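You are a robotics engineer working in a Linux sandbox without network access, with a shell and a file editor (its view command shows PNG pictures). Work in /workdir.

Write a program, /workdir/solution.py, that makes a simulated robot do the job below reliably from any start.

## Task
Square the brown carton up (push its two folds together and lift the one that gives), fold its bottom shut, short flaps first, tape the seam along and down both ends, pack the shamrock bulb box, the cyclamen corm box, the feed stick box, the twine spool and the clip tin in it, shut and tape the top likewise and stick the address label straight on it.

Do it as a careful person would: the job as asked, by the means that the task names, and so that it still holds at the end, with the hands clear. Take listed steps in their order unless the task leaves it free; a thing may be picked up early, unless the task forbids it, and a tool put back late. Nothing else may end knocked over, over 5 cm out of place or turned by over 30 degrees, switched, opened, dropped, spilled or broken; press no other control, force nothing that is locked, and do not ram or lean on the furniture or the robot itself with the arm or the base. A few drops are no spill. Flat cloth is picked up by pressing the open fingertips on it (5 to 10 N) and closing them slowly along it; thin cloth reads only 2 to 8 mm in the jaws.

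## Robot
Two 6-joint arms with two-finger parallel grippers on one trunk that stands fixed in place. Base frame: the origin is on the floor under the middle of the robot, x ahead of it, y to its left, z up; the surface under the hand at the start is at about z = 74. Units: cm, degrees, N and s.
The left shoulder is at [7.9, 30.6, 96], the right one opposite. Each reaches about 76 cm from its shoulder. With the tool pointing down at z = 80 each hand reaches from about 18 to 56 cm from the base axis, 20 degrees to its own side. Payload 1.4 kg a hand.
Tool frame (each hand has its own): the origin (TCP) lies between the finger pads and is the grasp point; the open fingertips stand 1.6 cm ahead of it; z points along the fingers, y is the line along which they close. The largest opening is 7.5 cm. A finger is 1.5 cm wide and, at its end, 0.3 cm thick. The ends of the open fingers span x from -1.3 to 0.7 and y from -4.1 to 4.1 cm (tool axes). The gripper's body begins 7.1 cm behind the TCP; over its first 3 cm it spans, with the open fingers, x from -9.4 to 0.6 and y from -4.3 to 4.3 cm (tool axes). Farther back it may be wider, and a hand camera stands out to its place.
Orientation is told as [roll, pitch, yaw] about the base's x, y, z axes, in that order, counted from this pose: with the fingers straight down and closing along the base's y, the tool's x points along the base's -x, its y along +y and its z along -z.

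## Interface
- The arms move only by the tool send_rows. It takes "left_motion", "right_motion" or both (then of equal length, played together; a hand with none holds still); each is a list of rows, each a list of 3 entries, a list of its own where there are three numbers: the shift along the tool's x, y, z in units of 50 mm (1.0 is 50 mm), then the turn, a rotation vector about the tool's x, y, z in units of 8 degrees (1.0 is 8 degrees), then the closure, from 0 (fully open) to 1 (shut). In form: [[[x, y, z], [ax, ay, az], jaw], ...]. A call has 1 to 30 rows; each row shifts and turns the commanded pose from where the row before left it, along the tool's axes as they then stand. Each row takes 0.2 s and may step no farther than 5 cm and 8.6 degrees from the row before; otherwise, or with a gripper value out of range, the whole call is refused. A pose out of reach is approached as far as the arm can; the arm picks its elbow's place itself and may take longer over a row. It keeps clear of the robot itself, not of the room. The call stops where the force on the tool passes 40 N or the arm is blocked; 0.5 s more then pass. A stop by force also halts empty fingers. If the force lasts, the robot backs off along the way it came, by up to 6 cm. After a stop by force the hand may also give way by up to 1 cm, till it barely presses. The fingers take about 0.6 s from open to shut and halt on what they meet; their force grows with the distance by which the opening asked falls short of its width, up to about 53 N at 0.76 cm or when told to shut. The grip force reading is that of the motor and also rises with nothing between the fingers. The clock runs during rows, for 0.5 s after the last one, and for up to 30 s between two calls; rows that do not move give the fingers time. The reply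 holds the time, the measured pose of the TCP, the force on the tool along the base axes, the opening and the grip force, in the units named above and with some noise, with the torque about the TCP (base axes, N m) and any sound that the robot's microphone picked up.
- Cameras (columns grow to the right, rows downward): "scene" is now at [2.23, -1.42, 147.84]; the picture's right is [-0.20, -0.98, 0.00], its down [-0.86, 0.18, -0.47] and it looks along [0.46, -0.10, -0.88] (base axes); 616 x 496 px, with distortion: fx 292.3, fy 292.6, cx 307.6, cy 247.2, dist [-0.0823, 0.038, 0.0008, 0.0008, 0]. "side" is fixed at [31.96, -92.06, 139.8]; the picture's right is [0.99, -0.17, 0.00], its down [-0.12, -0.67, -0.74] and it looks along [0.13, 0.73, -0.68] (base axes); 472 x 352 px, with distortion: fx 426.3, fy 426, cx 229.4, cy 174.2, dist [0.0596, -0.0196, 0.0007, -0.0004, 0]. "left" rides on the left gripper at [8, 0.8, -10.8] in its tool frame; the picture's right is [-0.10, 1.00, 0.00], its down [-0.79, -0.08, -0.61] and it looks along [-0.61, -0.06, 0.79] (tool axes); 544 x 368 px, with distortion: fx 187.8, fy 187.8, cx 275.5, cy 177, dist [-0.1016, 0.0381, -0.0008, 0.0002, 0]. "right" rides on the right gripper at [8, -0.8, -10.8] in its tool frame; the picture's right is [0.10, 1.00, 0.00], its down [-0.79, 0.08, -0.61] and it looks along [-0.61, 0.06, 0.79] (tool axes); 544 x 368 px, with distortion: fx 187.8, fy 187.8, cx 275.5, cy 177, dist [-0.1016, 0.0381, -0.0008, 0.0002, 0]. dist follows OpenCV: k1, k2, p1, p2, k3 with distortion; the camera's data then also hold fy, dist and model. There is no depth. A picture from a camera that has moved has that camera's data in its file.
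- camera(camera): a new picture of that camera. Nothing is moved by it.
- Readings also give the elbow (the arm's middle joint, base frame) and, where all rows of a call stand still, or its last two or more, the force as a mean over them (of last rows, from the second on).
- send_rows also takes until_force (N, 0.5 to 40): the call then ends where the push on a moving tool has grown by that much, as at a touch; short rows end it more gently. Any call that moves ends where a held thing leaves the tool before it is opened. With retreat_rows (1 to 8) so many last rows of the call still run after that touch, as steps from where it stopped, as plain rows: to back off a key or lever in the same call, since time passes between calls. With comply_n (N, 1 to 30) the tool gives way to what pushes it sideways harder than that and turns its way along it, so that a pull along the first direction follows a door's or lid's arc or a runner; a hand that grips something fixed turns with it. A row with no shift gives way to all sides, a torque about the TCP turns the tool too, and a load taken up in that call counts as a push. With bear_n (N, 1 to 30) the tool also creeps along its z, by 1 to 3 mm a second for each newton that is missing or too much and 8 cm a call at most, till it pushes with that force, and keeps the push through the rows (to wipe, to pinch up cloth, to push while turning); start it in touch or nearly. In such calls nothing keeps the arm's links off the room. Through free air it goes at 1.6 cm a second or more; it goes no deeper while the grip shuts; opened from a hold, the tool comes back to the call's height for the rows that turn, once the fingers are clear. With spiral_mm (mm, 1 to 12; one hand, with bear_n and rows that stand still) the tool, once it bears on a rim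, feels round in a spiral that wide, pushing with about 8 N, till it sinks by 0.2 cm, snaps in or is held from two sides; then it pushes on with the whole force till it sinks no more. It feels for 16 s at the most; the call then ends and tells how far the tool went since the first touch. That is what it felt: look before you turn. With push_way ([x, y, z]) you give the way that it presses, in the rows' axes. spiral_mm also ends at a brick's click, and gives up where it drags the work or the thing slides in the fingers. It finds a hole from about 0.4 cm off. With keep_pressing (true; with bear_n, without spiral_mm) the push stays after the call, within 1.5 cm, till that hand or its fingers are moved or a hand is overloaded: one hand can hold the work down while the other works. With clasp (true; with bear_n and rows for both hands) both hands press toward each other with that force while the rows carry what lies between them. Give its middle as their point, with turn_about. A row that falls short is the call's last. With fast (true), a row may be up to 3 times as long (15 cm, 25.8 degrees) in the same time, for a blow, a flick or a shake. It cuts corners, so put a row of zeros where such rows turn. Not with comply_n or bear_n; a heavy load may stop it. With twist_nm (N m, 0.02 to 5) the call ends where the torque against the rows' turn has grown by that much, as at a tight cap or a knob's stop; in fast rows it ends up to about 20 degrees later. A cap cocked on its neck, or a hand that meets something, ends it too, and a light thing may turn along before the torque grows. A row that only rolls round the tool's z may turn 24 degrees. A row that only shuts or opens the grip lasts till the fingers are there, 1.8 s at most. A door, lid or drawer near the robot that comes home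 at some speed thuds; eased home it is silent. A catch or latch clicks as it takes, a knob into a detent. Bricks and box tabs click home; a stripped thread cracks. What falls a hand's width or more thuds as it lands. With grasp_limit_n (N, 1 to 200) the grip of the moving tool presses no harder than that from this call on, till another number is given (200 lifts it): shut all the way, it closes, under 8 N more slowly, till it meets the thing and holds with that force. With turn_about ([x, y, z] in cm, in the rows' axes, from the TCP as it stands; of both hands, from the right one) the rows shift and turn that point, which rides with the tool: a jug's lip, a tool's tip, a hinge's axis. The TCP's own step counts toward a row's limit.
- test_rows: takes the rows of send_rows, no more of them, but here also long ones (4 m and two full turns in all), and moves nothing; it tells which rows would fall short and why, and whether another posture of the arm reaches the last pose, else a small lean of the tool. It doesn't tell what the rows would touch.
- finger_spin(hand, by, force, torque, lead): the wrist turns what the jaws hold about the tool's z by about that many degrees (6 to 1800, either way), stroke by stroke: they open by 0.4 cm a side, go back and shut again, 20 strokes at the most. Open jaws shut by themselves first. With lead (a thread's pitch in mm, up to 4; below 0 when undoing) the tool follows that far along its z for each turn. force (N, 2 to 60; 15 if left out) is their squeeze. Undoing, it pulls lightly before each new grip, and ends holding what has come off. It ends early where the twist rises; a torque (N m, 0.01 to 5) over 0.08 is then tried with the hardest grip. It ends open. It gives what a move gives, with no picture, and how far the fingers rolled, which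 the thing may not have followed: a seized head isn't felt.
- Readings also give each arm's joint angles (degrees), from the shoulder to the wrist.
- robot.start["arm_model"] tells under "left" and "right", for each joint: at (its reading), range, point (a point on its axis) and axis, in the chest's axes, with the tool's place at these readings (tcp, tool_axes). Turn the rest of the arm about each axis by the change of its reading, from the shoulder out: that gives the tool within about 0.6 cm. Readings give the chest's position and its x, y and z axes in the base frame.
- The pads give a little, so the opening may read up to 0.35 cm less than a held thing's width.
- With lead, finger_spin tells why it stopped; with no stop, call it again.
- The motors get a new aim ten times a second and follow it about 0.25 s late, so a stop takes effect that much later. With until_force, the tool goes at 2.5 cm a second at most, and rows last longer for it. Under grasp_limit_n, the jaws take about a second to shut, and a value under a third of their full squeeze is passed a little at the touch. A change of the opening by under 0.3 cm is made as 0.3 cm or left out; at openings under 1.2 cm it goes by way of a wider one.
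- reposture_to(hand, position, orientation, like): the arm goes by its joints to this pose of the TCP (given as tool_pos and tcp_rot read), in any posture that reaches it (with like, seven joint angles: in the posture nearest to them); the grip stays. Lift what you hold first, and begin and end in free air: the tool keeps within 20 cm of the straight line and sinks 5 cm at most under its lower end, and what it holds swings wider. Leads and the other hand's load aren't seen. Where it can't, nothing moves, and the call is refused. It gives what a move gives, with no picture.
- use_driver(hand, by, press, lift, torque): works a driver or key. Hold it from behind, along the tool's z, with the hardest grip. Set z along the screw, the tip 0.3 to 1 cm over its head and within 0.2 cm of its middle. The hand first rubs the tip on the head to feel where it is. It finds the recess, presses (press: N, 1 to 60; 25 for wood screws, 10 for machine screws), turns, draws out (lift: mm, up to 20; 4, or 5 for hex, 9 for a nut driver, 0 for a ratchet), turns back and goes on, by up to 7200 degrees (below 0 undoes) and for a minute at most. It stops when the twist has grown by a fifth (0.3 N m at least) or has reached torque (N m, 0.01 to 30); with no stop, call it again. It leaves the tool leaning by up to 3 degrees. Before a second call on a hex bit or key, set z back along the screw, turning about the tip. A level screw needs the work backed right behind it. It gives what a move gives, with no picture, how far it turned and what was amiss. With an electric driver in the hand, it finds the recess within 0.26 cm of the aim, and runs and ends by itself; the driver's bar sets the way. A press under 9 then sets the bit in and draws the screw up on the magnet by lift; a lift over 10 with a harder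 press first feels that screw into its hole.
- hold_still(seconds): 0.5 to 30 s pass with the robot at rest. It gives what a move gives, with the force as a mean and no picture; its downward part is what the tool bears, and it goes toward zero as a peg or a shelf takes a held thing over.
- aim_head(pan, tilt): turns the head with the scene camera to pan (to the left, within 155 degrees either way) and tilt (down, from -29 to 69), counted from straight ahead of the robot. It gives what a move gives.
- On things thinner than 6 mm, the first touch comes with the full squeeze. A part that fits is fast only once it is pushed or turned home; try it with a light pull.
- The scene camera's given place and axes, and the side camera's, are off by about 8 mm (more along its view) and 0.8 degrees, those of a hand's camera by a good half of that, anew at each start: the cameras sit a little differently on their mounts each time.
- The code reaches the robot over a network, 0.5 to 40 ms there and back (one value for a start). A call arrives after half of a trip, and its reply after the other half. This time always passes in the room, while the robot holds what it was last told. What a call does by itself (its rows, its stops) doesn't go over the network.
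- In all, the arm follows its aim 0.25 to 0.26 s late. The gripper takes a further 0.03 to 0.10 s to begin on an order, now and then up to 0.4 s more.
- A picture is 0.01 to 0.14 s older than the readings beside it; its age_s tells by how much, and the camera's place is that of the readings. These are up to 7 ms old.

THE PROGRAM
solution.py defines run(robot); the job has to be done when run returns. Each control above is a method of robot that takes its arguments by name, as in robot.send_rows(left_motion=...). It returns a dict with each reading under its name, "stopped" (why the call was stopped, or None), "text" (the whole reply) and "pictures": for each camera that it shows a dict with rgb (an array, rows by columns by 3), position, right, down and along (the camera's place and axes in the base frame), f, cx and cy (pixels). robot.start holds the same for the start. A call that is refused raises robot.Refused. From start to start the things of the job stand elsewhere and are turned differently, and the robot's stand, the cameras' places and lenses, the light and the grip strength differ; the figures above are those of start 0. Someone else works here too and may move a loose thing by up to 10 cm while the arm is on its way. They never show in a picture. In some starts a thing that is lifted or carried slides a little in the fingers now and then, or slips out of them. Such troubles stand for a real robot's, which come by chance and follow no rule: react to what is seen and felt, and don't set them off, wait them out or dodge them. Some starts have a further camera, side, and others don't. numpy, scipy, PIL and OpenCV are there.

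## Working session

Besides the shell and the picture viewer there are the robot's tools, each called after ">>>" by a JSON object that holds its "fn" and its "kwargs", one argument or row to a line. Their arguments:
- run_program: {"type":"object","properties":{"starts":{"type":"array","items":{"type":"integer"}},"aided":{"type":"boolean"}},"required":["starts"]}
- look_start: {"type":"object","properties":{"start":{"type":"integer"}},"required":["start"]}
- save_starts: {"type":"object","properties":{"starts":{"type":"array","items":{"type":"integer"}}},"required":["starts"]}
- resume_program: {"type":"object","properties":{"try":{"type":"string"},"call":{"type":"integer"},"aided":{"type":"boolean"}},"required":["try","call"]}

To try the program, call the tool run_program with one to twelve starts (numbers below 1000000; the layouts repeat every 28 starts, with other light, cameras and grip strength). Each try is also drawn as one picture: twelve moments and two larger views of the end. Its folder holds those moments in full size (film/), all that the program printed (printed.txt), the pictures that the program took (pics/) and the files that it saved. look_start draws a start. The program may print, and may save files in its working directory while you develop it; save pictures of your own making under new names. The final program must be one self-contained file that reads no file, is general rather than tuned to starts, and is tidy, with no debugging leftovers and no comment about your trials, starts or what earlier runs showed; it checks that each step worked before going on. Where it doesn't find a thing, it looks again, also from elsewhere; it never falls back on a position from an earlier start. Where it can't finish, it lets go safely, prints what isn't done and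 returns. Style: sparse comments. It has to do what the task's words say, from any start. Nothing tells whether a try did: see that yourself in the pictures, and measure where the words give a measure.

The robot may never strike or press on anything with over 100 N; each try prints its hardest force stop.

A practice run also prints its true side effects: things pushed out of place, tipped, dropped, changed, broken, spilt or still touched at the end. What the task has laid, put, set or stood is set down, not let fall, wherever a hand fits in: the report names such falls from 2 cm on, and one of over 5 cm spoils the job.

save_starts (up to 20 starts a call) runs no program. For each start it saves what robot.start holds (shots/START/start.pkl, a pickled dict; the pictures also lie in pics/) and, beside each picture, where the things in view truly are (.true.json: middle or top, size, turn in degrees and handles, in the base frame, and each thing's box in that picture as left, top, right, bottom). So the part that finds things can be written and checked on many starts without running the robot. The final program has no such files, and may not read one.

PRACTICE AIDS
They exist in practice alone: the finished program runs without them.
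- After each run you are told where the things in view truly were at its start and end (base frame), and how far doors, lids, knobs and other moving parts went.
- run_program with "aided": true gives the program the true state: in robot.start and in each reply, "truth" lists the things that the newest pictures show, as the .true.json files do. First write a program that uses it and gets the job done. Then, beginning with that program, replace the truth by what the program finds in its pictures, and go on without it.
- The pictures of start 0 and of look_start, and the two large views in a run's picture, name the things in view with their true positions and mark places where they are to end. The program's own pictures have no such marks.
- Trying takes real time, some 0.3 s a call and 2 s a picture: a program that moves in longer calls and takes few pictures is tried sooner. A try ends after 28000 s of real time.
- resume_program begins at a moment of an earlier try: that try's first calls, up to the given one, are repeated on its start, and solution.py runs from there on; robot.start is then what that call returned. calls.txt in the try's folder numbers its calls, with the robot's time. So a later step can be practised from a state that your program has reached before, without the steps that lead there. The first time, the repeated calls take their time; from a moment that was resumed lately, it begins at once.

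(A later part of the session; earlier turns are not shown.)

```bash
cd /workdir && wc -l src/*.py && cat src/h_square.py
```

```text
   144 src/a_kin.py
   254 src/b_rig.py
    46 src/c_shape.py
   148 src/d_plan.py
   118 src/e_things.py
   379 src/f_see.py
   163 src/g_eyes.py
   266 src/h_square.py
   143 src/i_fold.py
   204 src/j_tape.py
   216 src/k_pack.py
    87 src/l_label.py
   214 src/m_job.py
  2382 total


def jaw_for(opening):
    return float(np.clip(1 - opening / 7.5, 0, 1))


def pressed(poses, jaw, forces, point=TIP):
    forces = np.broadcast_to(forces, (len(poses), 3))
    return [(p, R, jaw, (force, point)) for (p, R), force in zip(poses, forces)]


def spun(z, x, angles=(0, -50, 50, -100, 100)):
    return [aim(z, turn(z, a) @ x) for a in angles]


def swept_zones(poses, opening):
    """The ground that a hand passes over at the height of the items."""
    points = np.vstack([np.vstack(hand_points(opening)) @ R.T + p for p, R in poses])
    low = np.float32(points[points[:, 2] < TABLE + 4.3, :2])
    return [Box(vec(*middle, TABLE), turn(Z, yaw), (*size, 60)) for middle, size, yaw in [cv2.minAreaRect(low)]] if len(low) else []


# The tube's angle, its shift to the right, the push along the right wall and across it, and the right hand's lean.
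CRACKING = [(2, 0, 21, 0), (9, 0, 21, 2), (15, 0, 17, 3.5), (26, 0, 12, 3.5), (36, 0, 10, 3), (47, 0, 9, 3), (58, 0, 8, 3), (69, 0, 7, 3)]
RAISING = [(0, 0, 7, 2, 10), (26, 0, 10, 3.5, 10), (36, 0, 9, 3, 10), (47, 0, 8, 3, 7), (60, 0, 7, 3, 0), (75, 0, 8, 3, -10), (90, 0, 8, 3, -23),
           (90, 0.2, 7, 3, -23), (90, 9, 7, 3, -23), (105, 9, 10, 2.5, -35), (120, 9, 7, 2.5, -42), (138, 9, 4, 2.5, -46)]
SQUARE, AJAR = 8, 7
CLASP = 4.8


class Tube:
    """The carton's states on the way through some steps, a centimetre left of where it lies."""

    def __init__(self, flat, steps):
        self.ex, self.ey = ex, ey = flat.axes[:, 0], flat.axes[:, 2]
        angles = [max(step[0], flat.shear) for step in steps]
        feet = [vec(*flat.wall(0)[0][:2], TABLE) + ex * (step[1] * (flat.shear < 50) - 1) for step in steps]
        self.states = [lying_carton(foot, ex, angle) for foot, angle in zip(feet, angles)]
        self.scenes = [state.panels() for state in self.states]
        self.left = [foot - ey * 3 - ex * 12.6 + Z * (2.5 if step[1] else 0.1) for foot, step in zip(feet, steps)]
        self.right = [foot - ey * 3 + ex * 12 + self.way(angle) * 17 + Z * CARD for foot, angle in zip(feet, angles)]
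        self.pushes = [self.way(angle + 90) * step[3] - self.way(angle) * step[2] for angle, step in zip(angles, steps)]
        self.braces = [ex * (3 + step[1] / 3) if step[1] else ex * (-push @ ex - 1) - Z * 4 for push, step in zip(self.pushes, steps)]

    def way(self, angle):
        return self.ex * cos(angle) + Z * sin(angle)

    def leaning(self, side, swing, lean, flip=1):
        d = turn(Z, side * swing) @ self.ex * side
        return aim(d * sin(lean) - Z * cos(lean), -cross(Z, d) * side * flip)


class Squarer(Eyes):
    cracks = 0

    def bracing(self, flat, **more):
        """The left fingertip's path at the left fold, and how hard the hand is put to it."""
        room, tube = self.room, Tube(flat, RAISING[:SQUARE + 1])
        choices = [tube.leaning(1, 0, 35, -1)] + [tube.leaning(1, swing, 35 + swing / 8) for swing in (0, 25, 50, 65)]
        poses = room.stroke("left", tube.left[:2], choices, tube.scenes, stiff=(20, 20, 20), wanted=1.5, other=(), **more)
        cost = room.cost
        poses += room.stroke("left", tube.left[2:], [poses[-1][1]], tube.scenes[2:], after=poses[-1][1], other=(), **more)
        return pressed(poses, 1, tube.braces), max(cost, room.cost / 1.5)

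    def cracking(self, flat, **more):
        """The right fingertip's corner in the right fold."""
        tube, corner = Tube(flat, CRACKING), vec(0.7, 0.3, 1.6)
        choices = [tube.leaning(-1, *pair) for pair in ((60, 47), (40, 44), (20, 42))]
        tips, scenes = [tube.right[0] + tube.ex * 3] + tube.right, tube.scenes[:1] + tube.scenes
        poses = self.room.stroke("right", tips, choices, scenes, point=corner, stiff=(10, 10, 10), wanted=1.5, other=(), **more)
        return pressed(poses[1:], 1, tube.pushes, corner), self.room.cost

    def raising(self, flat, **more):
        """The right fingers' flank on the right fold, leaning over it more and more."""
        tube = Tube(flat, RAISING)
        axes = [aim(-tube.way(90 - step[4]) + tube.ey * 0.15, -tube.ey) for step in RAISING]
        flank = vec(0, -0.8 * np.sign(axes[0][:, 1] @ tube.ex), 0.4)
        tips = [tip + Z * 0.3 for tip in tube.right]
        poses = self.room.stroke("right", tips, [axes], tube.scenes, point=flank, stiff=(6, 0.7, 6), other=(), **more)
        return pressed(poses, 1, tube.pushes, flank), 2 * self.room.cost

    def squaring_cost(self, flat, bound=np.inf):
        cost = 0
        for plan, weight in ((self.bracing, 1.7), (self.cracking, 1), (self.raising, 1)):
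            if cost < bound:
                cost = max(cost, weight * plan(flat, skip=("item",))[1])
        return cost

    def opening_place(self, bearable):
        """The flat carton as it lies or, if the hands lack room there, slid to the nearest place where they have it."""
        flat = self.carton
        best = (0 if flat.shear > AJAR else self.squaring_cost(flat), flat)
        if best[0] < bearable:
            return flat
        foot, way = flat.wall(0)[0], bearing(flat.axes[:, 0])
        fixed = [box for key, box in self.room.boxes.items() if not key.startswith(("table", "item"))]
        shifts = product((0, -4, -8, -12, 4), (0, -4, 4), (0, -88 - way, -98 - way))
        for dx, dy, yaw in sorted(shifts, key=lambda d: np.hypot(*d[:2]) + 0.15 * abs(d[2]))[1:]:
            half, there = (lying_carton(foot + vec(dx, dy, 0) * s, heading(way + yaw * s), 2) for s in (0.5, 1))
            points = np.vstack([edge_points(box.corners()[[0, 2, 6, 4]], True, 2) for box in half.panels() + there.panels()])
            if there.middle[0] > self.table[0] + 8 and points[:, 0].min() > 18 and min(box.distance(points).min() for box in fixed) > 1.2:
                best = min(best, (self.squaring_cost(there, best[0]), there), key=lambda option: option[0])
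                if best[0] < 2.5:
                    break
        return best[1]

    def dragging(self, hand, ends, s, t):
        """A cost, the poses of an upright fingertip on the flat carton at both ends of its way, and its shift."""
        tips = [c.wall(0)[0] + c.axes[:, 0] * s + c.axes[:, 2] * t + Z for c in ends]
        out, bent = heading(bearing(tips[0] - shoulder(hand))), Box(PLATFORM.middle, PLATFORM.axes, PLATFORM.half * 2 + 7)
        choices = [R for lean in (10, 28) for R in spun(out * sin(lean) - Z * cos(lean), -out, (0, 60, -60))]
        poses = self.room.stroke(hand, tips, choices, [[bent]] * 2, stiff=(2, 2, 0.3), play=8, skip=("table",), other=())
        return self.room.cost - 0.1 * t, *poses, tips[1] - tips[0]

    def slide(self, there):
        """Drags the flat carton under the fingertips of both hands."""
        flat, paths = self.carton, {}
        for hand, spots in zip(HANDS, ([(-2, 3), (-5, -3), (-8, -9)], [(21, 3), (21, -5)])):
            _, start, end, way = min((self.dragging(hand, (flat, there), *spot) for spot in spots), key=lambda option: option[0])
            pull = way / max(np.linalg.norm(way), 3) * 3 - Z * 9
            paths[hand] = [start, (*start, 1, (-Z * 9, TIP)), (*start, 1, (pull, TIP)), end, (), (*end, 1, (-Z * 9, TIP)), (*end, 1, NO_PUSH)]
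            self.go(hand, start[0] + Z * 4, start[1], 1)
        if moved(flat, self.see_carton()) < 2:
            self.must(paths, step=0.7, spin=2.5)
            self.must({hand: [(path[-1][0] + Z * 6,)] for hand, path in paths.items()})
            self.rest(*HANDS)
            self.see_carton(there, reach=8)

    def square(self):
        """Pushes the folds together and lifts the right one, then folds the tube well past square, so that it stays open."""
        flat = self.carton
        ex, ajar = flat.axes[:, 0], flat.shear > AJAR
        left, right = self.bracing(flat)[0], (self.raising if ajar else self.cracking)(flat)[0]
        self.go("left", left[0][0] + Z * 6, left[0][1], 1)
        self.go("right", right[0][0] + ex * 3 + Z * 6, right[0][1], 1)
        if moved(flat, self.see_carton()) > 0.8:
            return
        self.must({"left": [(left[0][0] + Z,)]}, step=1.5)
        self.must({"left": [(*left[0][:3], (-Z * 3, TIP))]}, step=0.3)
        if not ajar:
            self.crack(flat, left[0], right, (0.5, 0.62, 0.38)[self.cracks % 3])
            self.cracks += 1
            there = Tube(flat, CRACKING).states[2]
            seen = self.see_tube(there, (18, 6))
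            if seen.shear <= AJAR or np.linalg.norm((seen.wall(0)[0] - there.wall(0)[0]) @ there.axes * (1, 1, 0.5)) > 1.8:
                self.must({"left": [(None, None, 1, NO_PUSH), (left[0][0] + Z * 6,)]}, step=0.8)
                return
            flat = lying_carton(flat.wall(0)[0], ex, seen.shear)
            right = self.raising(flat)[0]
            self.go("right", right[0][0] + ex * 3 + Z * 3, right[0][1], 1, 1.5)
        self.raise_tube(flat, left, right)
        self.see_tube(self.carton, (88, 58, 28))

    def crack(self, flat, left, right, hover):
        """A flat tube opens only if the right fingertip meets its fold between the two layers, so that height is felt from the table."""
        rig, tube = self.rig, Tube(flat, CRACKING)
        p, R, _, (_, corner) = right[0]
        ex = tube.ex
        left = pressed([left[:2]] * len(right), 1, tube.braces)
        self.must({"right": [(p + ex * 3 + Z * 0.5,)]}, step=1.5)
        self.must({"right": [(p + ex * 3 - Z * 0.5, R, 1, (-Z * 3, corner))]}, step=0.3)
        level = rig.pose("right")[0][2] + hover
        p = vec(*p[:2], level)
        for gap in (3, 2.6, 2.2, 1.8):
            self.must({"right": [(p + ex * gap, R, 1, NO_PUSH)]}, step=0.3)
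            p[2] += 0.7 * (level - rig.pose("right")[0][2])
        self.must({"right": [(p, R, 1, (-ex * 4, corner))]}, step=0.3)
        light = (None, None, None, (ex * 3 - Z * 4, TIP))
        if (p - rig.pose("right")[0]) @ ex < 1.3:
            self.must({"left": [light, left[0]], "right": [(p, R, 1, (-ex * 7, corner)), (p, R, 1, right[0][3])]}, step=0.6)
            self.must({"left": left[1:], "right": right[1:]}, step=0.6)
            self.must({"left": [light], "right": [pose[:3] + (NO_PUSH,) for pose in right[:2:-1]]}, step=1)
            p, R = right[3][:2]
        self.must({"right": [(p + ex * 4, R, 1, NO_PUSH)]}, step=0.8)

    def raise_tube(self, flat, left, right):
        tube = Tube(flat, RAISING)
        p, R, _, (_, flank) = right[0]
        ex = tube.ex
        self.must({"right": [(p + ex * 2.5, R)]}, step=1.2)
        self.must({"right": [(p, R, 1, (-ex * 3, flank))]}, step=0.4)
        self.must({"left": left, "right": right[:len(left)]}, step=0.6)
        p, R = left[-1][:2]
        self.must({"left": [(p - ex * 2 + Z, R, 1, NO_PUSH), (p - ex * 3 + Z * 4,)]})
        self.carton = tube.states[SQUARE]
        self.rest("left")
        self.must({"right": right[SQUARE + 1:]}, step=0.6)
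        self.rig.wait(2)
        p, R = right[SQUARE][:2]
        self.must({"right": right[-2:SQUARE - 1:-1] + [(p, R, 1, NO_PUSH)]}, step=0.8)
        self.must({"right": [(p + tube.way(30) * 5,), (p + tube.way(30) * 9 + Z * 3,)]}, step=0.6)

    def clasp_plan(self, place, way, roll, lift):
        """The shut right fingertips on one end wall, and on the other the open left ones, which turn the carton and keep it square.
        Fingers hold on a wall only while they are nearly level. Gives the carton's states, the hands' poses, the left opening and a cost."""
        room, carton = self.room, self.carton
        start = bearing(carton.axes[:, 0])
        square = 92 + np.clip(0.5 * (90 - carton.shear), -6, 6) if carton.limp else 90.0
        states = [carton] * 2
        for s in np.linspace(0, 1, 7):
            state = carton.but(shear=carton.shear + (square - carton.shear) * min(2 * s, 1)).rolled(roll * s)
            states.append(state.at(carton.middle + (vec(*place, 0) - carton.middle) * s, start + wrap(way - start) * s).on_table(lift))
        states += [states[-1].on_table(-0.2), states[-1].on_table()]
        ups = np.sign(np.round(carton.axes[2] + states[-1].axes[2]))
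        scenes, frames = [c.panels() for c in states], [c.frame() for c in states]
        low = carton.stance == UPRIGHT and not roll and not self.packed
        away = np.r_[1, np.zeros(len(states) - 2), 1]
        tips = {h: [c.wall(i)[0] - c.wall(i)[1] * 4.5 * ups[1] + c.axes[:, 2] * (1.5 + low) * ups[2] + c.wall(i)[2] * (CARD / 2 + 3 * off) + Z * 2.5 * off
                    for c, off in zip(states, away)] for h, i in zip(HANDS, (3, 1))}
        if low:
            choices = [[aim(ex * cos(30) - Z * sin(30), ey * side) for ex, ey, _ in frames] for side in (-1, 1)]
            left = room.stroke("left", tips["left"], choices, scenes, stiff=(3, 1, 1), play=8, other=())
        else:
            sides = [side for side in (Z, -Z, Y, -Y)[:2 if carton.limp else 4] if max(c.axes[2] @ side for c in states) < 0.3]
            choices = [[aim(-c.wall(3)[2], c.axes @ side) for c in states] for side in sides]
            left = room.stroke("left", tips["left"], choices, scenes, opening=CLASP, stiff=(30, 0.8, 30), play=15 if roll else 30, slack=2, dip=9, other=())
        cost = room.cost
        for rises, more in (((22, 10), dict(play=10, dip=10)), ((40, 65, 90), dict(play=30))):
            choices = [[aim(-ex, Z * sin(a) - ey * cos(a)) @ turn(Y, -27) for ex, ey, _ in frames] for a in rises]
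            right = room.stroke("right", tips["right"], choices, scenes, point=FRONT, stiff=(3, 0.8, 1), slack=0, other=(), **more)
            if roll or room.cost < 8:
                break
        return states, {"left": left, "right": right}, CLASP * (not low), cost + room.cost

    def carry(self, place, way, roll=0, lift=1.2):
        """Takes the carton between both hands, rolls it about its seam and sets it down at a place, with the seam a given way."""
        rig = self.rig
        for _ in range(5):
            states, poses, opening, _ = self.clasp_plan(place, way, roll, lift)
            if self.clear(self.zones + swept_zones(poses["left"], opening), 0.8):
                continue
            squeeze = np.array([c.axes[:, 0] for c in states[1:-1]]) * (8.5 if roll else 13 if not opening else 11 if self.packed else 7)
            paths = {"left": pressed(poses["left"][1:-1], jaw_for(opening), squeeze), "right": pressed(poses["right"][1:-1], 1, -squeeze)}
            for h in HANDS:
                self.go(h, *poses[h][0], paths[h][0][2])
            if moved(self.carton, self.see_carton()) < 1:
                break
        else:
            raise Failed("the carton does not stay where it is")
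        self.must({h: [paths[h][0][:3]] for h in HANDS}, step=0.7)
        self.must({h: [(None, None, None, (paths[h][0][3][0] * k / 5, TIP)) for k in range(1, 6)] for h in HANDS})
        for first, last in ((1, 4), (4, 6), (6, 8)):
            self.must({h: paths[h][first:last] for h in HANDS}, step=1.0, spin=4)
            tips = [p + R @ TIP for p, R in map(rig.pose, HANDS)]
            if (tips[1] - tips[0]) @ states[last].axes[:, 0] < LONG - 3:
                print("The carton has slipped from the hands.")
                break
        else:
            self.must({h: paths[h][-1:] for h in HANDS}, step=0.5)
            last = len(states) - 1
        self.must({h: [(None, None, None, (rig.goal[h][3][0] * k / 4, TIP)) for k in (3, 2, 1, 0)] for h in HANDS})
        out = {h: states[last].axes[:, 0] * side for h, side in zip(HANDS, (-1, 1))}
        self.must({h: [(rig.goal[h][0] + out[h] * 1.5,), (rig.goal[h][0] + out[h] * 3 + Z * 2.5,)] for h in HANDS}, step=0.8)
        ends = (states[-1], states[0]) if roll else states[-1:]
        self.see_carton(*(c.but(shear=90.0).at(states[last].middle, bearing(states[last].axes[:, 0])) for c in ends))

    def bring(self, place, way, within=2.0):
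        """Shifts the carton to a place; it is lifted only while it stands on open flaps. Packed, it drifts in a long turn."""
        swing = wrap(way - bearing(self.carton.axes[:, 0]))
        if self.packed and abs(swing) > 22:
            self.carry(place, way - swing / 2, 0, 0)
        for slack in (0, 1.5, 2.5, 3.5):
            if moved(self.carton, self.carton.at(place, way)) < within + slack and abs(self.carton.shear - 90) < 4 + slack:
                return
            self.carry(place, way, 0, 1.2 * (self.carton.stance == BOTTOM_UP))
        raise Failed("the carton did not come to its place")
```

```bash
cd /workdir && cat src/m_job.py && cat exp/job.py && cat tools/mk.sh tools/mkm.sh
```

```text
PACK_WAY = -80


def zone(spot, way, s, t, length, width):
    axes = turn(Z, way)
    return Box(vec(*spot[:2], TABLE) + axes @ vec(s, t, 0), axes, (length, width, 60))


def tape_way(spot):
    """The gun has to pass the left arm, so the seam points nearly at that shoulder."""
    return bearing(vec(*spot, 0) - shoulder("left")) + np.interp(spot[1], (-32, -24), (1, 4))


def fold_way(spot):
    """The right fingers still stand square enough to the end wall to hold the limp tube."""
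    return np.interp(spot[1], (-28, -24, -19), (-93, -85, PACK_WAY))


def roll_way(spot):
    """Both hands can stand square to the end walls."""
    return -92 + 0.9 * min(spot[1] + 19, 0)


def work_zones(spot):
    return [zone(spot, way, 0, 0, 24.7, 18) for way in (fold_way(spot), tape_way(spot))]


def roll_zones(spot):
    return [zone(spot, roll_way(spot), 0, 0, 24.7, 27.6)]


def packing_zones(spot):
    return [zone(spot, PACK_WAY, 0, 0, 24.7, 18), zone(spot + vec(2, 0), roll_way(spot), 0, 0, 24.7, 18)]


def left_hand_zones(spot):
    """Room at the left end wall, while that does not put the carton out of the left arm's reach."""
    return [zone(spot, -90, -18, 0, 13, 8)] if spot[1] > -28 else []


class Job(Labeller):
    def __init__(self, robot):
        super().__init__(robot)
        self.zones, self.unfound = [], {}

    def prepare(self):
        self.survey()
        boxes, front = self.room.boxes, self.table[0]
        points = np.vstack([edge_points(boxes[key].corners()[[0, 2, 6, 4]], True) for key in ("feeder", "feeder label")])

        def beside_feeder(x, zones):
            return next(vec(x, y) for y in np.arange(-17, -90, -1) if min(z.distance(points).min() for z in zones((x, y))) > 3.5)

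        self.roll_spot = beside_feeder(max(44, front + 17), roll_zones)
        self.spot = beside_feeder(max(43.5, front + 10), work_zones)
        if self.spot[1] < -24:
            self.spot = beside_feeder(max(41, front + 10), work_zones)
        self.pack_spot = beside_feeder(max(41, front + 8), lambda spot: packing_zones(spot) + left_hand_zones(spot))
        self.zones = roll_zones(self.roll_spot) + work_zones(self.spot) + packing_zones(self.pack_spot)
        self.parking = self.parking_place(self.zones + [boxes["poster"]])

    def open_up(self):
        for attempt in range(8):
            if self.carton.shear > 72:
                return
            flat = self.opening_place(7 + 3 * attempt)
            foot, way = flat.wall(0)[0], bearing(flat.axes[:, 0])
            swept = swept_zones([pose[:2] for pose in self.bracing(flat, skip=("item",))[0]], 0)
            self.clear(self.zones + swept + [zone(foot, way, 8.5, 0, 40, 26)])
            if flat is self.carton:
                self.square()
            else:
                self.slide(flat)
        raise Failed("the carton does not open")

    def landing_cost(self, roll, spot):
        _, poses, opening, cost = self.clasp_plan(spot, roll_way(spot), roll, 2)
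        return cost + 0.2 * np.linalg.norm(spot - self.pack_spot) + 4 * len(self.in_the_way(swept_zones(poses["left"], opening), 0.8))

    def stand(self, stance):
        """Rolls the carton a quarter turn at a time, well away from the table's edge."""
        for _ in range(5):
            if self.carton.stance == stance:
                return
            self.bring(self.roll_spot, roll_way(self.roll_spot), 3)
            roll = max((90, -90), key=lambda a: self.carton.rolled(a).axes[:, 2] @ (Z * stance + X * 0.5))
            spot = self.roll_spot
            if self.carton.rolled(roll).stance == UPRIGHT:
                spots = [self.pack_spot + (dx, dy) for dy in (0, -5, -10) for dx in (2, 5) if not dy or self.pack_spot[1] + dy > -33]
                spot = min(spots, key=partial(self.landing_cost, roll))
            self.carry(spot, roll_way(spot), roll, 2)
        raise Failed("the carton was not turned")

    def set_up(self, stance, within=2.0):
        self.stand(stance)
        self.bring(*((self.pack_spot, PACK_WAY) if stance == UPRIGHT else (self.spot, fold_way(self.spot))), within)

    def fold_flaps(self, stance, peak):
        for fold in (partial(self.fold_short, peak), self.fold_near):
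            self.set_up(stance, 3.5)
            fold()

    def tape_seam(self, stance):
        if stance not in self.taped:
            self.stand(stance)
            self.move_gun(self.parking)
            self.bring(self.spot, tape_way(self.spot), 1.5)
            (self.hold_down if stance in self.tacked else self.hold_shut)()
            if not any(self.take_gun(WORK_GRIP) for _ in range(2)):
                raise Failed("the tape gun was not at its place")
            self.tape()
            self.lay_gun(self.parking)
        self.see_carton()

    def return_gun(self):
        nearer = vec(*unit(shoulder("right")[:2] - self.home[:2]) * 1.8, 0)
        self.move_gun(self.home, *(self.home + nearer + Z * angle for angle in (0, -17, 17)))
        self.rest("right")

    def steps(self):
        def closing(end, stance, peak):
            return [(f"folding the {end} flaps", partial(self.fold_flaps, stance, peak)),
                    (f"shutting and taping the {end}", partial(self.tape_seam, stance))]

        return [("finding the things", self.prepare), ("squaring the carton", self.open_up),
                ("standing the carton up", partial(self.set_up, BOTTOM_UP)), *closing("bottom", BOTTOM_UP, 130),
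                ("turning the carton over", partial(self.set_up, UPRIGHT)), ("packing", self.pack), *closing("top", UPRIGHT, 126),
                ("putting the tape gun back", self.return_gun), ("sticking the label on", self.label)]

    def let_go(self):
        """Stops all pressing, sets down what is held and takes the hands away."""
        rig = self.rig
        for hand in HANDS:
            if self.slipped(hand):
                self.unfound[self.loads[hand][0]] = rig.pose(hand)[0]
                self.unload(hand)
            rig.sync(hand)
        rig.follow({hand: [()] for hand in HANDS})
        for hand in set(HANDS) - set(self.loads):
            p, R, jaw, _ = rig.goal[hand]
            if jaw == 1 and rig.opening(hand) > 0.12:
                rig.move(hand, jaw=jaw_for(rig.opening(hand) + 1.5))
                rig.move(hand, p - R[:, 2] * 4.5, step=1)
            elif p[2] < TABLE + 16:
                rig.move(hand, p + Z * 2.5 - R[:, 2] * 1.5, step=1)
        if self.carton:
            carton = self.carton
            if carton.stance and carton.stance not in self.tacked:
                self.carton = carton.folded(dict(enumerate(np.minimum(carton.flaps[carton.upper], (45, 80, 45, 80)))))
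            with suppress(Failed):
                self.find_carton()
        for _, _, put_back in list(self.loads.values()):
            if put_back:
                put_back()
        self.rest(*sorted(HANDS, key=lambda hand: -rig.goal[hand][0][2]))

    def find_carton(self):
        """In whatever way it may have come to lie."""
        carton = self.carton
        if carton.limp and carton.stance == LYING:
            self.see_tube(carton, (carton.shear, 2, 25, 55, 88))
        else:
            folds = [(0, 0, 0, 0)] + [(a, 80, b, 80) for a, b in product((0, 32, 53), repeat=2)]
            sprung = [carton.folded(dict(enumerate(angles))) for angles in folds if carton.stance and carton.stance not in self.tacked]
            self.see_carton(*(carton.rolled(angle) for angle in (0, 90, -90)), *sprung, reach=8)

    def recover(self):
        self.let_go()
        if not self.zones:
            return
        self.rest(*HANDS, poses=ASIDE)
        self.find_carton()
        cam = self.rig.look("scene")
        self.see_gun(cam, self.gun, 15)
        for name, item in list(self.items.items()):
            if name not in self.packed and name not in self.unfound:
                self.see_item(name, cam, item.middle, 12)
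        for name, place in list(self.unfound.items()):
            self.find_fallen(name, place, cam)
            del self.unfound[name]

    def find_fallen(self, name, place, cam):
        if name == "tape gun":
            self.seek(name, self.see_gun, vec(*place[:2], 0), 30, cam)
        elif name in ITEMS:
            self.tumbled.add(name)
            inside = np.abs((place - self.carton.middle) @ self.carton.axes[:, :2]) < (LONG / 2 + 2, WIDE / 2 + 2)
            if self.carton.stance == UPRIGHT and inside.all() and not self.see_item(name, cam, place, 30):
                self.packed[name] = slots_for(self.items[name], [slot for slot in SLOTS if slot not in self.packed.values()])[0]
            else:
                self.seek(name, partial(self.see_item, name), place, 30, cam)

    def attempt(self, name, step):
        for tries in range(8):
            try:
                if tries:
                    self.recover()
                step()
                return True
            except Exception as trouble:
                print(f"Trouble in {name}: {trouble}.")
        with suppress(Exception):
            self.let_go()
        return False


def run(robot):
    job = Job(robot)
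    steps = job.steps()
    while steps and job.attempt(*steps[0]):
        steps.pop(0)
    print("Not done: " + "; ".join(name for name, _ in steps) + "." if steps else "The parcel is packed, taped and labelled.")

import sys as _sys
_KINDS={c.__name__:c for c in (Box,Carton,Item,Arm)}
def _plain(o):
    if type(o).__name__ in _KINDS: return {'__kind':type(o).__name__,**{k:_plain(v) for k,v in vars(o).items()}}
    if isinstance(o,dict): return {k:_plain(v) for k,v in o.items()}
    if type(o) in (list,tuple): return type(o)(_plain(v) for v in o)
    return o
def _live(o):
    if isinstance(o,dict) and '__kind' in o:
        x=object.__new__(_KINDS[o['__kind']]); x.__dict__.update({k:_live(v) for k,v in o.items() if k!='__kind'}); return x
    if isinstance(o,dict): return {k:_live(v) for k,v in o.items()}
    if type(o) in (list,tuple): return type(o)(_live(v) for v in o)
    return o
def save_job(job,step):
    d=dict(v=2,step=step,job={k:v for k,v in vars(job).items() if k not in('rig','room')},rig={k:v for k,v in vars(job.rig).items() if k not in('robot','last')},room={k:v for k,v in vars(job.room).items() if k!='rig'})
    _pk.dump(_plain(d),open(f'state{Proxy.me.n}.pkl','wb'))
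def load_job(job):
    import os,shutil,glob
    px=Proxy.me
    have=[int(os.path.basename(f)[5:-4]) for f in glob.glob(px.source+'/state*.pkl')]
    for k in have:
        if k<px.upto: shutil.copy(f'{px.source}/state{k}.pkl','.')
    have=[k for k in have if k<=px.upto]
    if not have: return 0
    n=max(have); d=_live(_pk.load(open(f'{px.source}/state{n}.pkl','rb')))
    for rec in px.old[1:n+1]:
        _pk.dump(rec,px.out)
        if rec[0]!='camera': job.rig.last=px.unpack(rec[2])
    px.n=n; px.newest=px.unpack(px.old[n][2])
    if n==px.upto: print("======== live from",n)
    vars(job).update({k:v for k,v in d["job"].items() if k!="cam"}); vars(job.rig).update(d['rig']); vars(job.room).update(d['room'])
    return d['step'] if 'v' in d else [0,1,2,3,3,4,5,6,7,7,8,9,10][d['step']]
def _where():
    f=_sys._getframe(2); names=[]
    while f and len(names)<3:
        n=f.f_code.co_name
        if n not in('follow','must','move','travel','<dictcomp>','<listcomp>','<genexpr>','run','roll','_w') and not n.startswith('_'): names.append(n)
        f=f.f_back
    return '<'.join(names[:2])
def _spy(cls,name,after):
    old=getattr(cls,name)
    def _w(self,*a,**k):
        r=old(self,*a,**k); after(self,r,*a,**k); return r
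    setattr(cls,name,_w)
def _played(rig,r,tracks,options):
    t=f"#{Proxy.me.n} {rig.last['clock']:.0f}s {_where()}"
    for h in tracks:
        p,R=rig.pose(h)
        t+=f" | {h[0]} p{p.round(1)} e{(p-tracks[h][-1][0]).round(1)} a{np.linalg.norm(rotvec(R@tracks[h][-1][1].T)):.0f} F{rig.force(h).round(0)} o{rig.opening(h)}"
    print(t)
_spy(Rig,'play',_played)
_track=track; _fits=[]
def track(*a):
    r=_track(*a); _fits.append(f'{r[1]:.2f}/{r[2]:.2f}'); return r
def _carton(job,r,*a,**k):
    print(f"#{Proxy.me.n} SEE {_where()} carton {r.middle.round(1)} way {bearing(r.axes[:,0]):.1f} shear {r.shear:.0f} fits {' '.join(_fits)}"); _fits.clear()
    if any('carton' in t['name'] for t in Proxy.me.newest.get('truth',[])): true_carton(r)
_spy(Eyes,'see_carton',_carton)
def _tt(name):
    t=T(name); return '' if not t else f" TRUE {t.get('centre',t.get('top'))} y{t.get('yaw')} t{t.get('tilt')}"
def _item(job,r,name,cam,*a):
    i=job.items.get(name); print(f"#{Proxy.me.n} SEE {name} by {cam.name}: "+(f"{i.middle.round(1)} y{i.yaw:.0f}" if r else 'NOT FOUND')+_tt(name))
_spy(Eyes,'see_item',_item)
_spy(Eyes,'see_gun',lambda job,r,cam,*a: print(f"#{Proxy.me.n} SEE gun by {cam.name}: {job.gun.round(1) if r else 'NOT FOUND'}"+_tt('red tape gun')))
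_spy(Eyes,'see_feeder',lambda job,r,cam,*a: print(f"#{Proxy.me.n} SEE feeder by {cam.name}: {job.feeder.round(1) if r else 'NOT FOUND'}"+_tt('address label')))
_fl=find_label
def find_label(cam,pinch,way,*a):
    r=_fl(cam,pinch,way,*a); print(f"#{Proxy.me.n} SEE label expected {pinch.round(1)} {way:.1f}: "+(f"{r[0].round(1)} {r[1]:.1f}" if r else 'NOT FOUND')+_tt('address label')); return r
_fr=find_roller
def find_roller(cam,middle,axes):
    r=_fr(cam,middle,axes); j=_JOB[0]; ex,ey,top=j.carton.frame(); F=np.column_stack([ex,ey,Z]); t=T('red tape gun')
    print(f"#{Proxy.me.n} SEE roller model {((middle+axes@ROLLER-top)@F).round(1)} seen {None if r is None else ((r-top)@F).round(1)} middle {((middle-top)@F).round(1)}"+(f" TRUE {((vec(*t['centre'])-top)@F).round(1)}" if t else '')); return r
_JOB=[]
_get=Proxy.__getattr__
def _loud(self,name):
    call=_get(self,name)
    def _c(**k):
        r=call(**k)
        if name!='camera':
            e=extra(r)
            if e or r.get('stopped'): print(f"     >> #{self.n}",r.get('stopped') or '',e[:300])
        return r
    return _c
Proxy.__getattr__=_loud
UPTO=99
def run(robot):
    job=Job(robot); _JOB.append(job); first=load_job(job) if robot.source else 0; job.tacked|=job.taped
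    for i,(name,step) in enumerate(job.steps()):
        if i<first: continue
        if not job.loads: save_job(job,i)
        if i>=UPTO: break
        print(f"=== STEP {i} {name} at call {Proxy.me.n} clock {job.rig.last['clock']:.0f} cpu {_time.process_time():.0f}")
        if not job.attempt(name,step): print('=== GAVE UP',name); return
    print(f"=== DONE at call {Proxy.me.n} clock {job.rig.last['clock']:.0f}")
#!/bin/bash
# usage: mk.sh experiment.py [run_dir call]  -> solution.py = src/* + dbg + experiment (+ replay)
cd /workdir
cat src/*.py tools/devcal.py tools/dbg.py $1 > solution.py
SRC=None; N=0
if [ -n "$2" ]; then SRC="'$(ls -d /workdir/runs/$2*)'"; N=$3; fi
cat >> solution.py <<X

_run = run
def run(robot):
    try: _run(Proxy(robot, $SRC, $N))
    except Exception: print(_tb.format_exc())
X
python3 -m py_compile solution.py
#!/bin/bash
# usage: mkm.sh UPTO run:call ...  -> solution.py that resumes whichever of these matches robot.start
cd /workdir
U=$1; shift
cat src/*.py tools/devcal.py tools/dbg.py exp/job.py > solution.py
L=$(for a in "$@"; do echo -n "('/workdir/runs/${a%:*}',${a#*:}),"; done)
cat >> solution.py <<X

UPTO=$U
_run = run
def run(robot):
    def miss(c):
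        with open(c[0]+'/rec.pkl','rb') as f:
            for _ in range(c[1]+1):
                r=_pk.load(f)
        r,s=r[2],robot.start
        if r['pictures']:
            k=list(r['pictures'])[0]
            return np.abs(cv2.imdecode(r['pictures'][k]['rgb'],1)/1.-s['pictures'][k]['rgb']).mean() if k in s.get('pictures',{}) else 1e3
        return sum(np.abs(np.array(r[h+'_tool_pos'])-s.get(h+'_tool_pos',0)).sum() for h in HANDS)*5
    try: _run(Proxy(robot, *min([$L],key=miss)))
    except Exception: print(_tb.format_exc())
X
python3 -m py_compile solution.py
```

```bash
cd /workdir && cat tools/vis.py && cat tools/dryall.sh && ls tools runs | tail -80 && ls shots | head -80 | tr '\n' ' '
```

```text
import json,sys,glob,pickle
import numpy as np, cv2
from PIL import Image, ImageDraw
for _f in sorted(glob.glob('/workdir/src/*.py')): exec(open(_f).read())
np.set_printoptions(precision=2,suppress=True,linewidth=200)
def load(f):
    d=json.load(open(f[:-4]+'.json')); d['rgb']=np.array(Image.open(f).convert('RGB')); return Camera(d)
def tri(obs):
    A=np.zeros((3,3));b=np.zeros(3)
    for c,px in obs:
        d=unit(c.rays(np.array(px,float))); M=np.eye(3)-np.outer(d,d); A+=M;b+=M@c.pos
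    p=np.linalg.solve(A,b)
    return p,[np.round(c.project(p)-px,1) for c,px in obs]
def ortho(c,o,ex,ey,w,h,res=0.1):
    u,v=np.meshgrid(np.arange(0,w,res),np.arange(0,h,res))
    px=c.project(o+u[...,None]*ex+v[...,None]*ey).astype(np.float32)
    return cv2.remap(c.rgb,px[...,0],px[...,1],cv2.INTER_CUBIC)
def records(run):
    out=[]
    with open(sorted(glob.glob(f'/workdir/runs/{run}*'))[0]+'/rec.pkl','rb') as f:
        while True:
            try: out.append(pickle.load(f))
            except EOFError: break
    return out
def cam_of(rec,name=None):
    P=rec[2]['pictures']; d=dict(P[name] if name else list(P.values())[0]); d['rgb']=cv2.imdecode(d['rgb'],1); return Camera(d)
def thing(rec,name):
    for t in rec[2].get('truth',[]):
        if t['name']==name: return t
def pose_of(rec,h): return np.array(rec[2][h+'_tool_pos']),rpy(*rec[2][h+'_tcp_rot'])
def replay(run):
    """rig + cameras of a recorded run (no calibration applied)"""
    rs=records(run)
    class FR: start=dict(rs[0][2])
    rig=Rig(FR()); cams=[]
    for i,r in enumerate(rs[1:],1):
        if r[0]=='camera':
            name=r[1]['camera']; c=cam_of(r); c.name,c.given,c.truth,c.n=name,(c.pos,c.R),{t['name']:t for t in r[2].get('truth',[])},i
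            if name in HANDS: c.reading,c.opening=rig.reading(name),rig.opening(name)
            cams.append(c)
        elif 'left_tool_pos' in r[2]: rig.last=r[2]
    return rig,cams
def draw(cam,solids,im=None,col=(255,255,0),pts=None):
    im=cam.rgb.copy() if im is None else im
    for p in outline(cam,solids,.5)[1]: im[int(p[1]+.5),int(p[0]+.5)]=col
    if pts is not None:
        for p in pts: im[int(p[1]+.5),int(p[0]+.5)]=(255,0,0)
    return im
def save(ims,cols,scale=1,f='a'):
    ims=[cv2.resize(i,None,fx=scale,fy=scale,interpolation=cv2.INTER_AREA if scale<1 else cv2.INTER_NEAREST) for i in ims]; h=max(i.shape[0] for i in ims); w=max(i.shape[1] for i in ims)
    ims=[np.pad(i,((0,h-i.shape[0]),(0,w-i.shape[1]),(0,0))) for i in ims]; ims+=[0*ims[0]]*(-len(ims)%cols)
    Image.fromarray(np.vstack([np.hstack(ims[i:i+cols]) for i in range(0,len(ims),cols)])).save(f'/workdir/v/{f}.png')
def calibrated(run):
    rig,cams=replay(run); sc=cams[0]; tb=find_table(sc); fl=find_flat(sc)
    use=[sc]+[c for c in cams if c.name=='left'][:6]+[c for c in cams if c.name=='right'][:6]
    tb,fl=calibrate(rig,[sc],tb,fl,(8,4,3))
    if len(use)>1: tb,fl=calibrate(rig,use,tb,fl,(30,20,10,5,3))
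    for c in cams: rig.place(c)
    return rig,cams,tb,fl
sys.path.insert(0,'/workdir/tools'); from layouts import layout
def true_flat(n):
    t=layout(n)['brown carton inside']; true=vec(*t['top'][:2],0)+heading(t['yaw']+90)*4.5; true[2]=t['yaw']; return true
def shot(n):
    class FR: start=pickle.load(open(f'/workdir/shots/{n}/start.pkl','rb'))
    rig=Rig(FR()); c=Camera(FR.start['pictures']['scene']); c.name,c.given='scene',(c.pos,c.R)
    tb=find_table(c); fl=true_flat(n); tb,fl=calibrate(rig,[c],tb,fl,(10,6,4,3)); return rig,c,tb,fl
def to_seen(n,fl,p):
    t=true_flat(n); return turn(Z,fl[2]-t[2])@(vec(*p)-vec(*t[:2],0))+vec(*fl[:2],0)
def fit_truth(truth,guess):
    obs=[];a=guess.shear;fl=guess.flaps.copy();W=('front','right','back','left')
    for t in truth.values():
        w=t['name'].split()
        if t['name']=='brown carton': obs.append((None,0,t['centre']))
        elif 'carton' in w and w[-1]=='wall':
            obs.append((None,W.index(w[2]),t['centre'])); a=180-t['now'] if w[2]=='back' else t['now']
        elif 'carton' in w and w[-1]=='flap':
            e=int(w[3]=='top'); fl[e,W.index(w[2])]=t['now']; obs.append((e,W.index(w[2]),t['pivot']))
    if len(obs)<3: return None
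    def make(x): return Carton(guess.middle+x[:3],from_rotvec(x[3:6])@guess.axes,a,fl)
    def f(x):
        c=make(x); return np.r_[np.concatenate([(c.wall(i)[0] if e is None else c.flap(e,i)[0])-p for e,i,p in obs]),x*.002]
    return make(least_squares(f,np.zeros(6)).x)
def state_of(run):
    f=sorted(glob.glob(f'/workdir/runs/{run}*/state*.pkl'),key=lambda f:int(f.split('state')[-1][:-4]))[-1]; return pickle.load(open(f,'rb'))
def placed(run):
    """cameras of a run with the run's own calibration"""
    rig,cams=replay(run); st=state_of(run); rig.head_error=st['rig']['head_error']
    for h in HANDS: rig.arms[h].errors=st['rig']['arms'][h]['errors']
    return rig,[rig.place(c) for c in cams]
def crop(cam,im,p,r=110):
    u,v=cam.project(np.array(p,float)).astype(int); return im[max(v-r,0):v+r,max(u-r,0):u+r]
def job_at(run,step):
    """the saved state at a step's start"""
    d=sorted(glob.glob(f'/workdir/runs/{run}*'))[0]; K={c.__name__:c for c in (Box,Carton,Item,Arm)}
    def live(o):
        if isinstance(o,dict) and '__kind' in o:
            x=object.__new__(K[o['__kind']]); x.__dict__.update({k:live(v) for k,v in o.items() if k!='__kind'}); return x
        if isinstance(o,dict): return {k:live(v) for k,v in o.items()}
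        if type(o) in (list,tuple): return type(o)(live(v) for v in o)
        return o
    s=[x for x in (live(pickle.load(open(f,'rb'))) for f in glob.glob(d+'/state*.pkl')) if x['step']==step][0]
    rs=records(run)
    class FR: start=dict(rs[0][2])
    J=Job(FR()); vars(J).update(s['job']); vars(J.rig).update(s['rig']); vars(J.room).update(s['room']); return J,rs
#!/bin/bash
cd /workdir; export OMP_NUM_THREADS=1 OPENBLAS_NUM_THREADS=1
L=${2:-"[n for n in range(28) if n not in (5,14)]"}
python3 tools/dry2.py "$L[::2]" $1 > /tmp/d0.txt 2>&1 & python3 tools/dry2.py "$L[1::2]" $1 > /tmp/d1.txt 2>&1; wait; cat /tmp/d0.txt /tmp/d1.txt
104_start3
104_start6
104_start7
104_start8
104_start9
105_start8
106_start13
107_start13
108_start1
108_start10
108_start12
108_start14
108_start15
108_start16
108_start18
108_start19
108_start21
108_start23
108_start4
108_start5
111_start13
111_start19
111_start2
111_start20
111_start23
111_start24
111_start25
111_start26
111_start27
111_start5
111_start7
111_start8
112_start24
113_start23
114_start2
115_start20

tools:
at.py
ax.py
cal.py
clasp.py
dbg.py
devcal.py
drawlay.py
dry.py
dry2.py
dry_more.py
dryall.sh
grip.py
guns.txt
gunsearch.py
heard.py
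inhand.py
items.py
itemset.py
last.sh
layouts.py
lg.sh
ls_starts.py
meet.py
mk.sh
mkm.sh
mont.py
off.py
offline.sh
packed.py
reach.py
rollfit.py
sc.sh
seg.sh
snd.py
sub.py
sum.sh
tables.pkl
tables.py
tr.sh
trace.py
vis.py
zoom.py
0 1 10 100 101 102 103 104 105 106 107 108 109 11 110 111 112 113 114 115 116 117 118 119 12 120 121 122 123 124 125 126 127 128 129 13 130 131 132 133 134 135 136 137 138 139 14 15 16 17 18 19 2 20 21 22 23 24 25 26 27 3 4 5 6 7 8 9 
```

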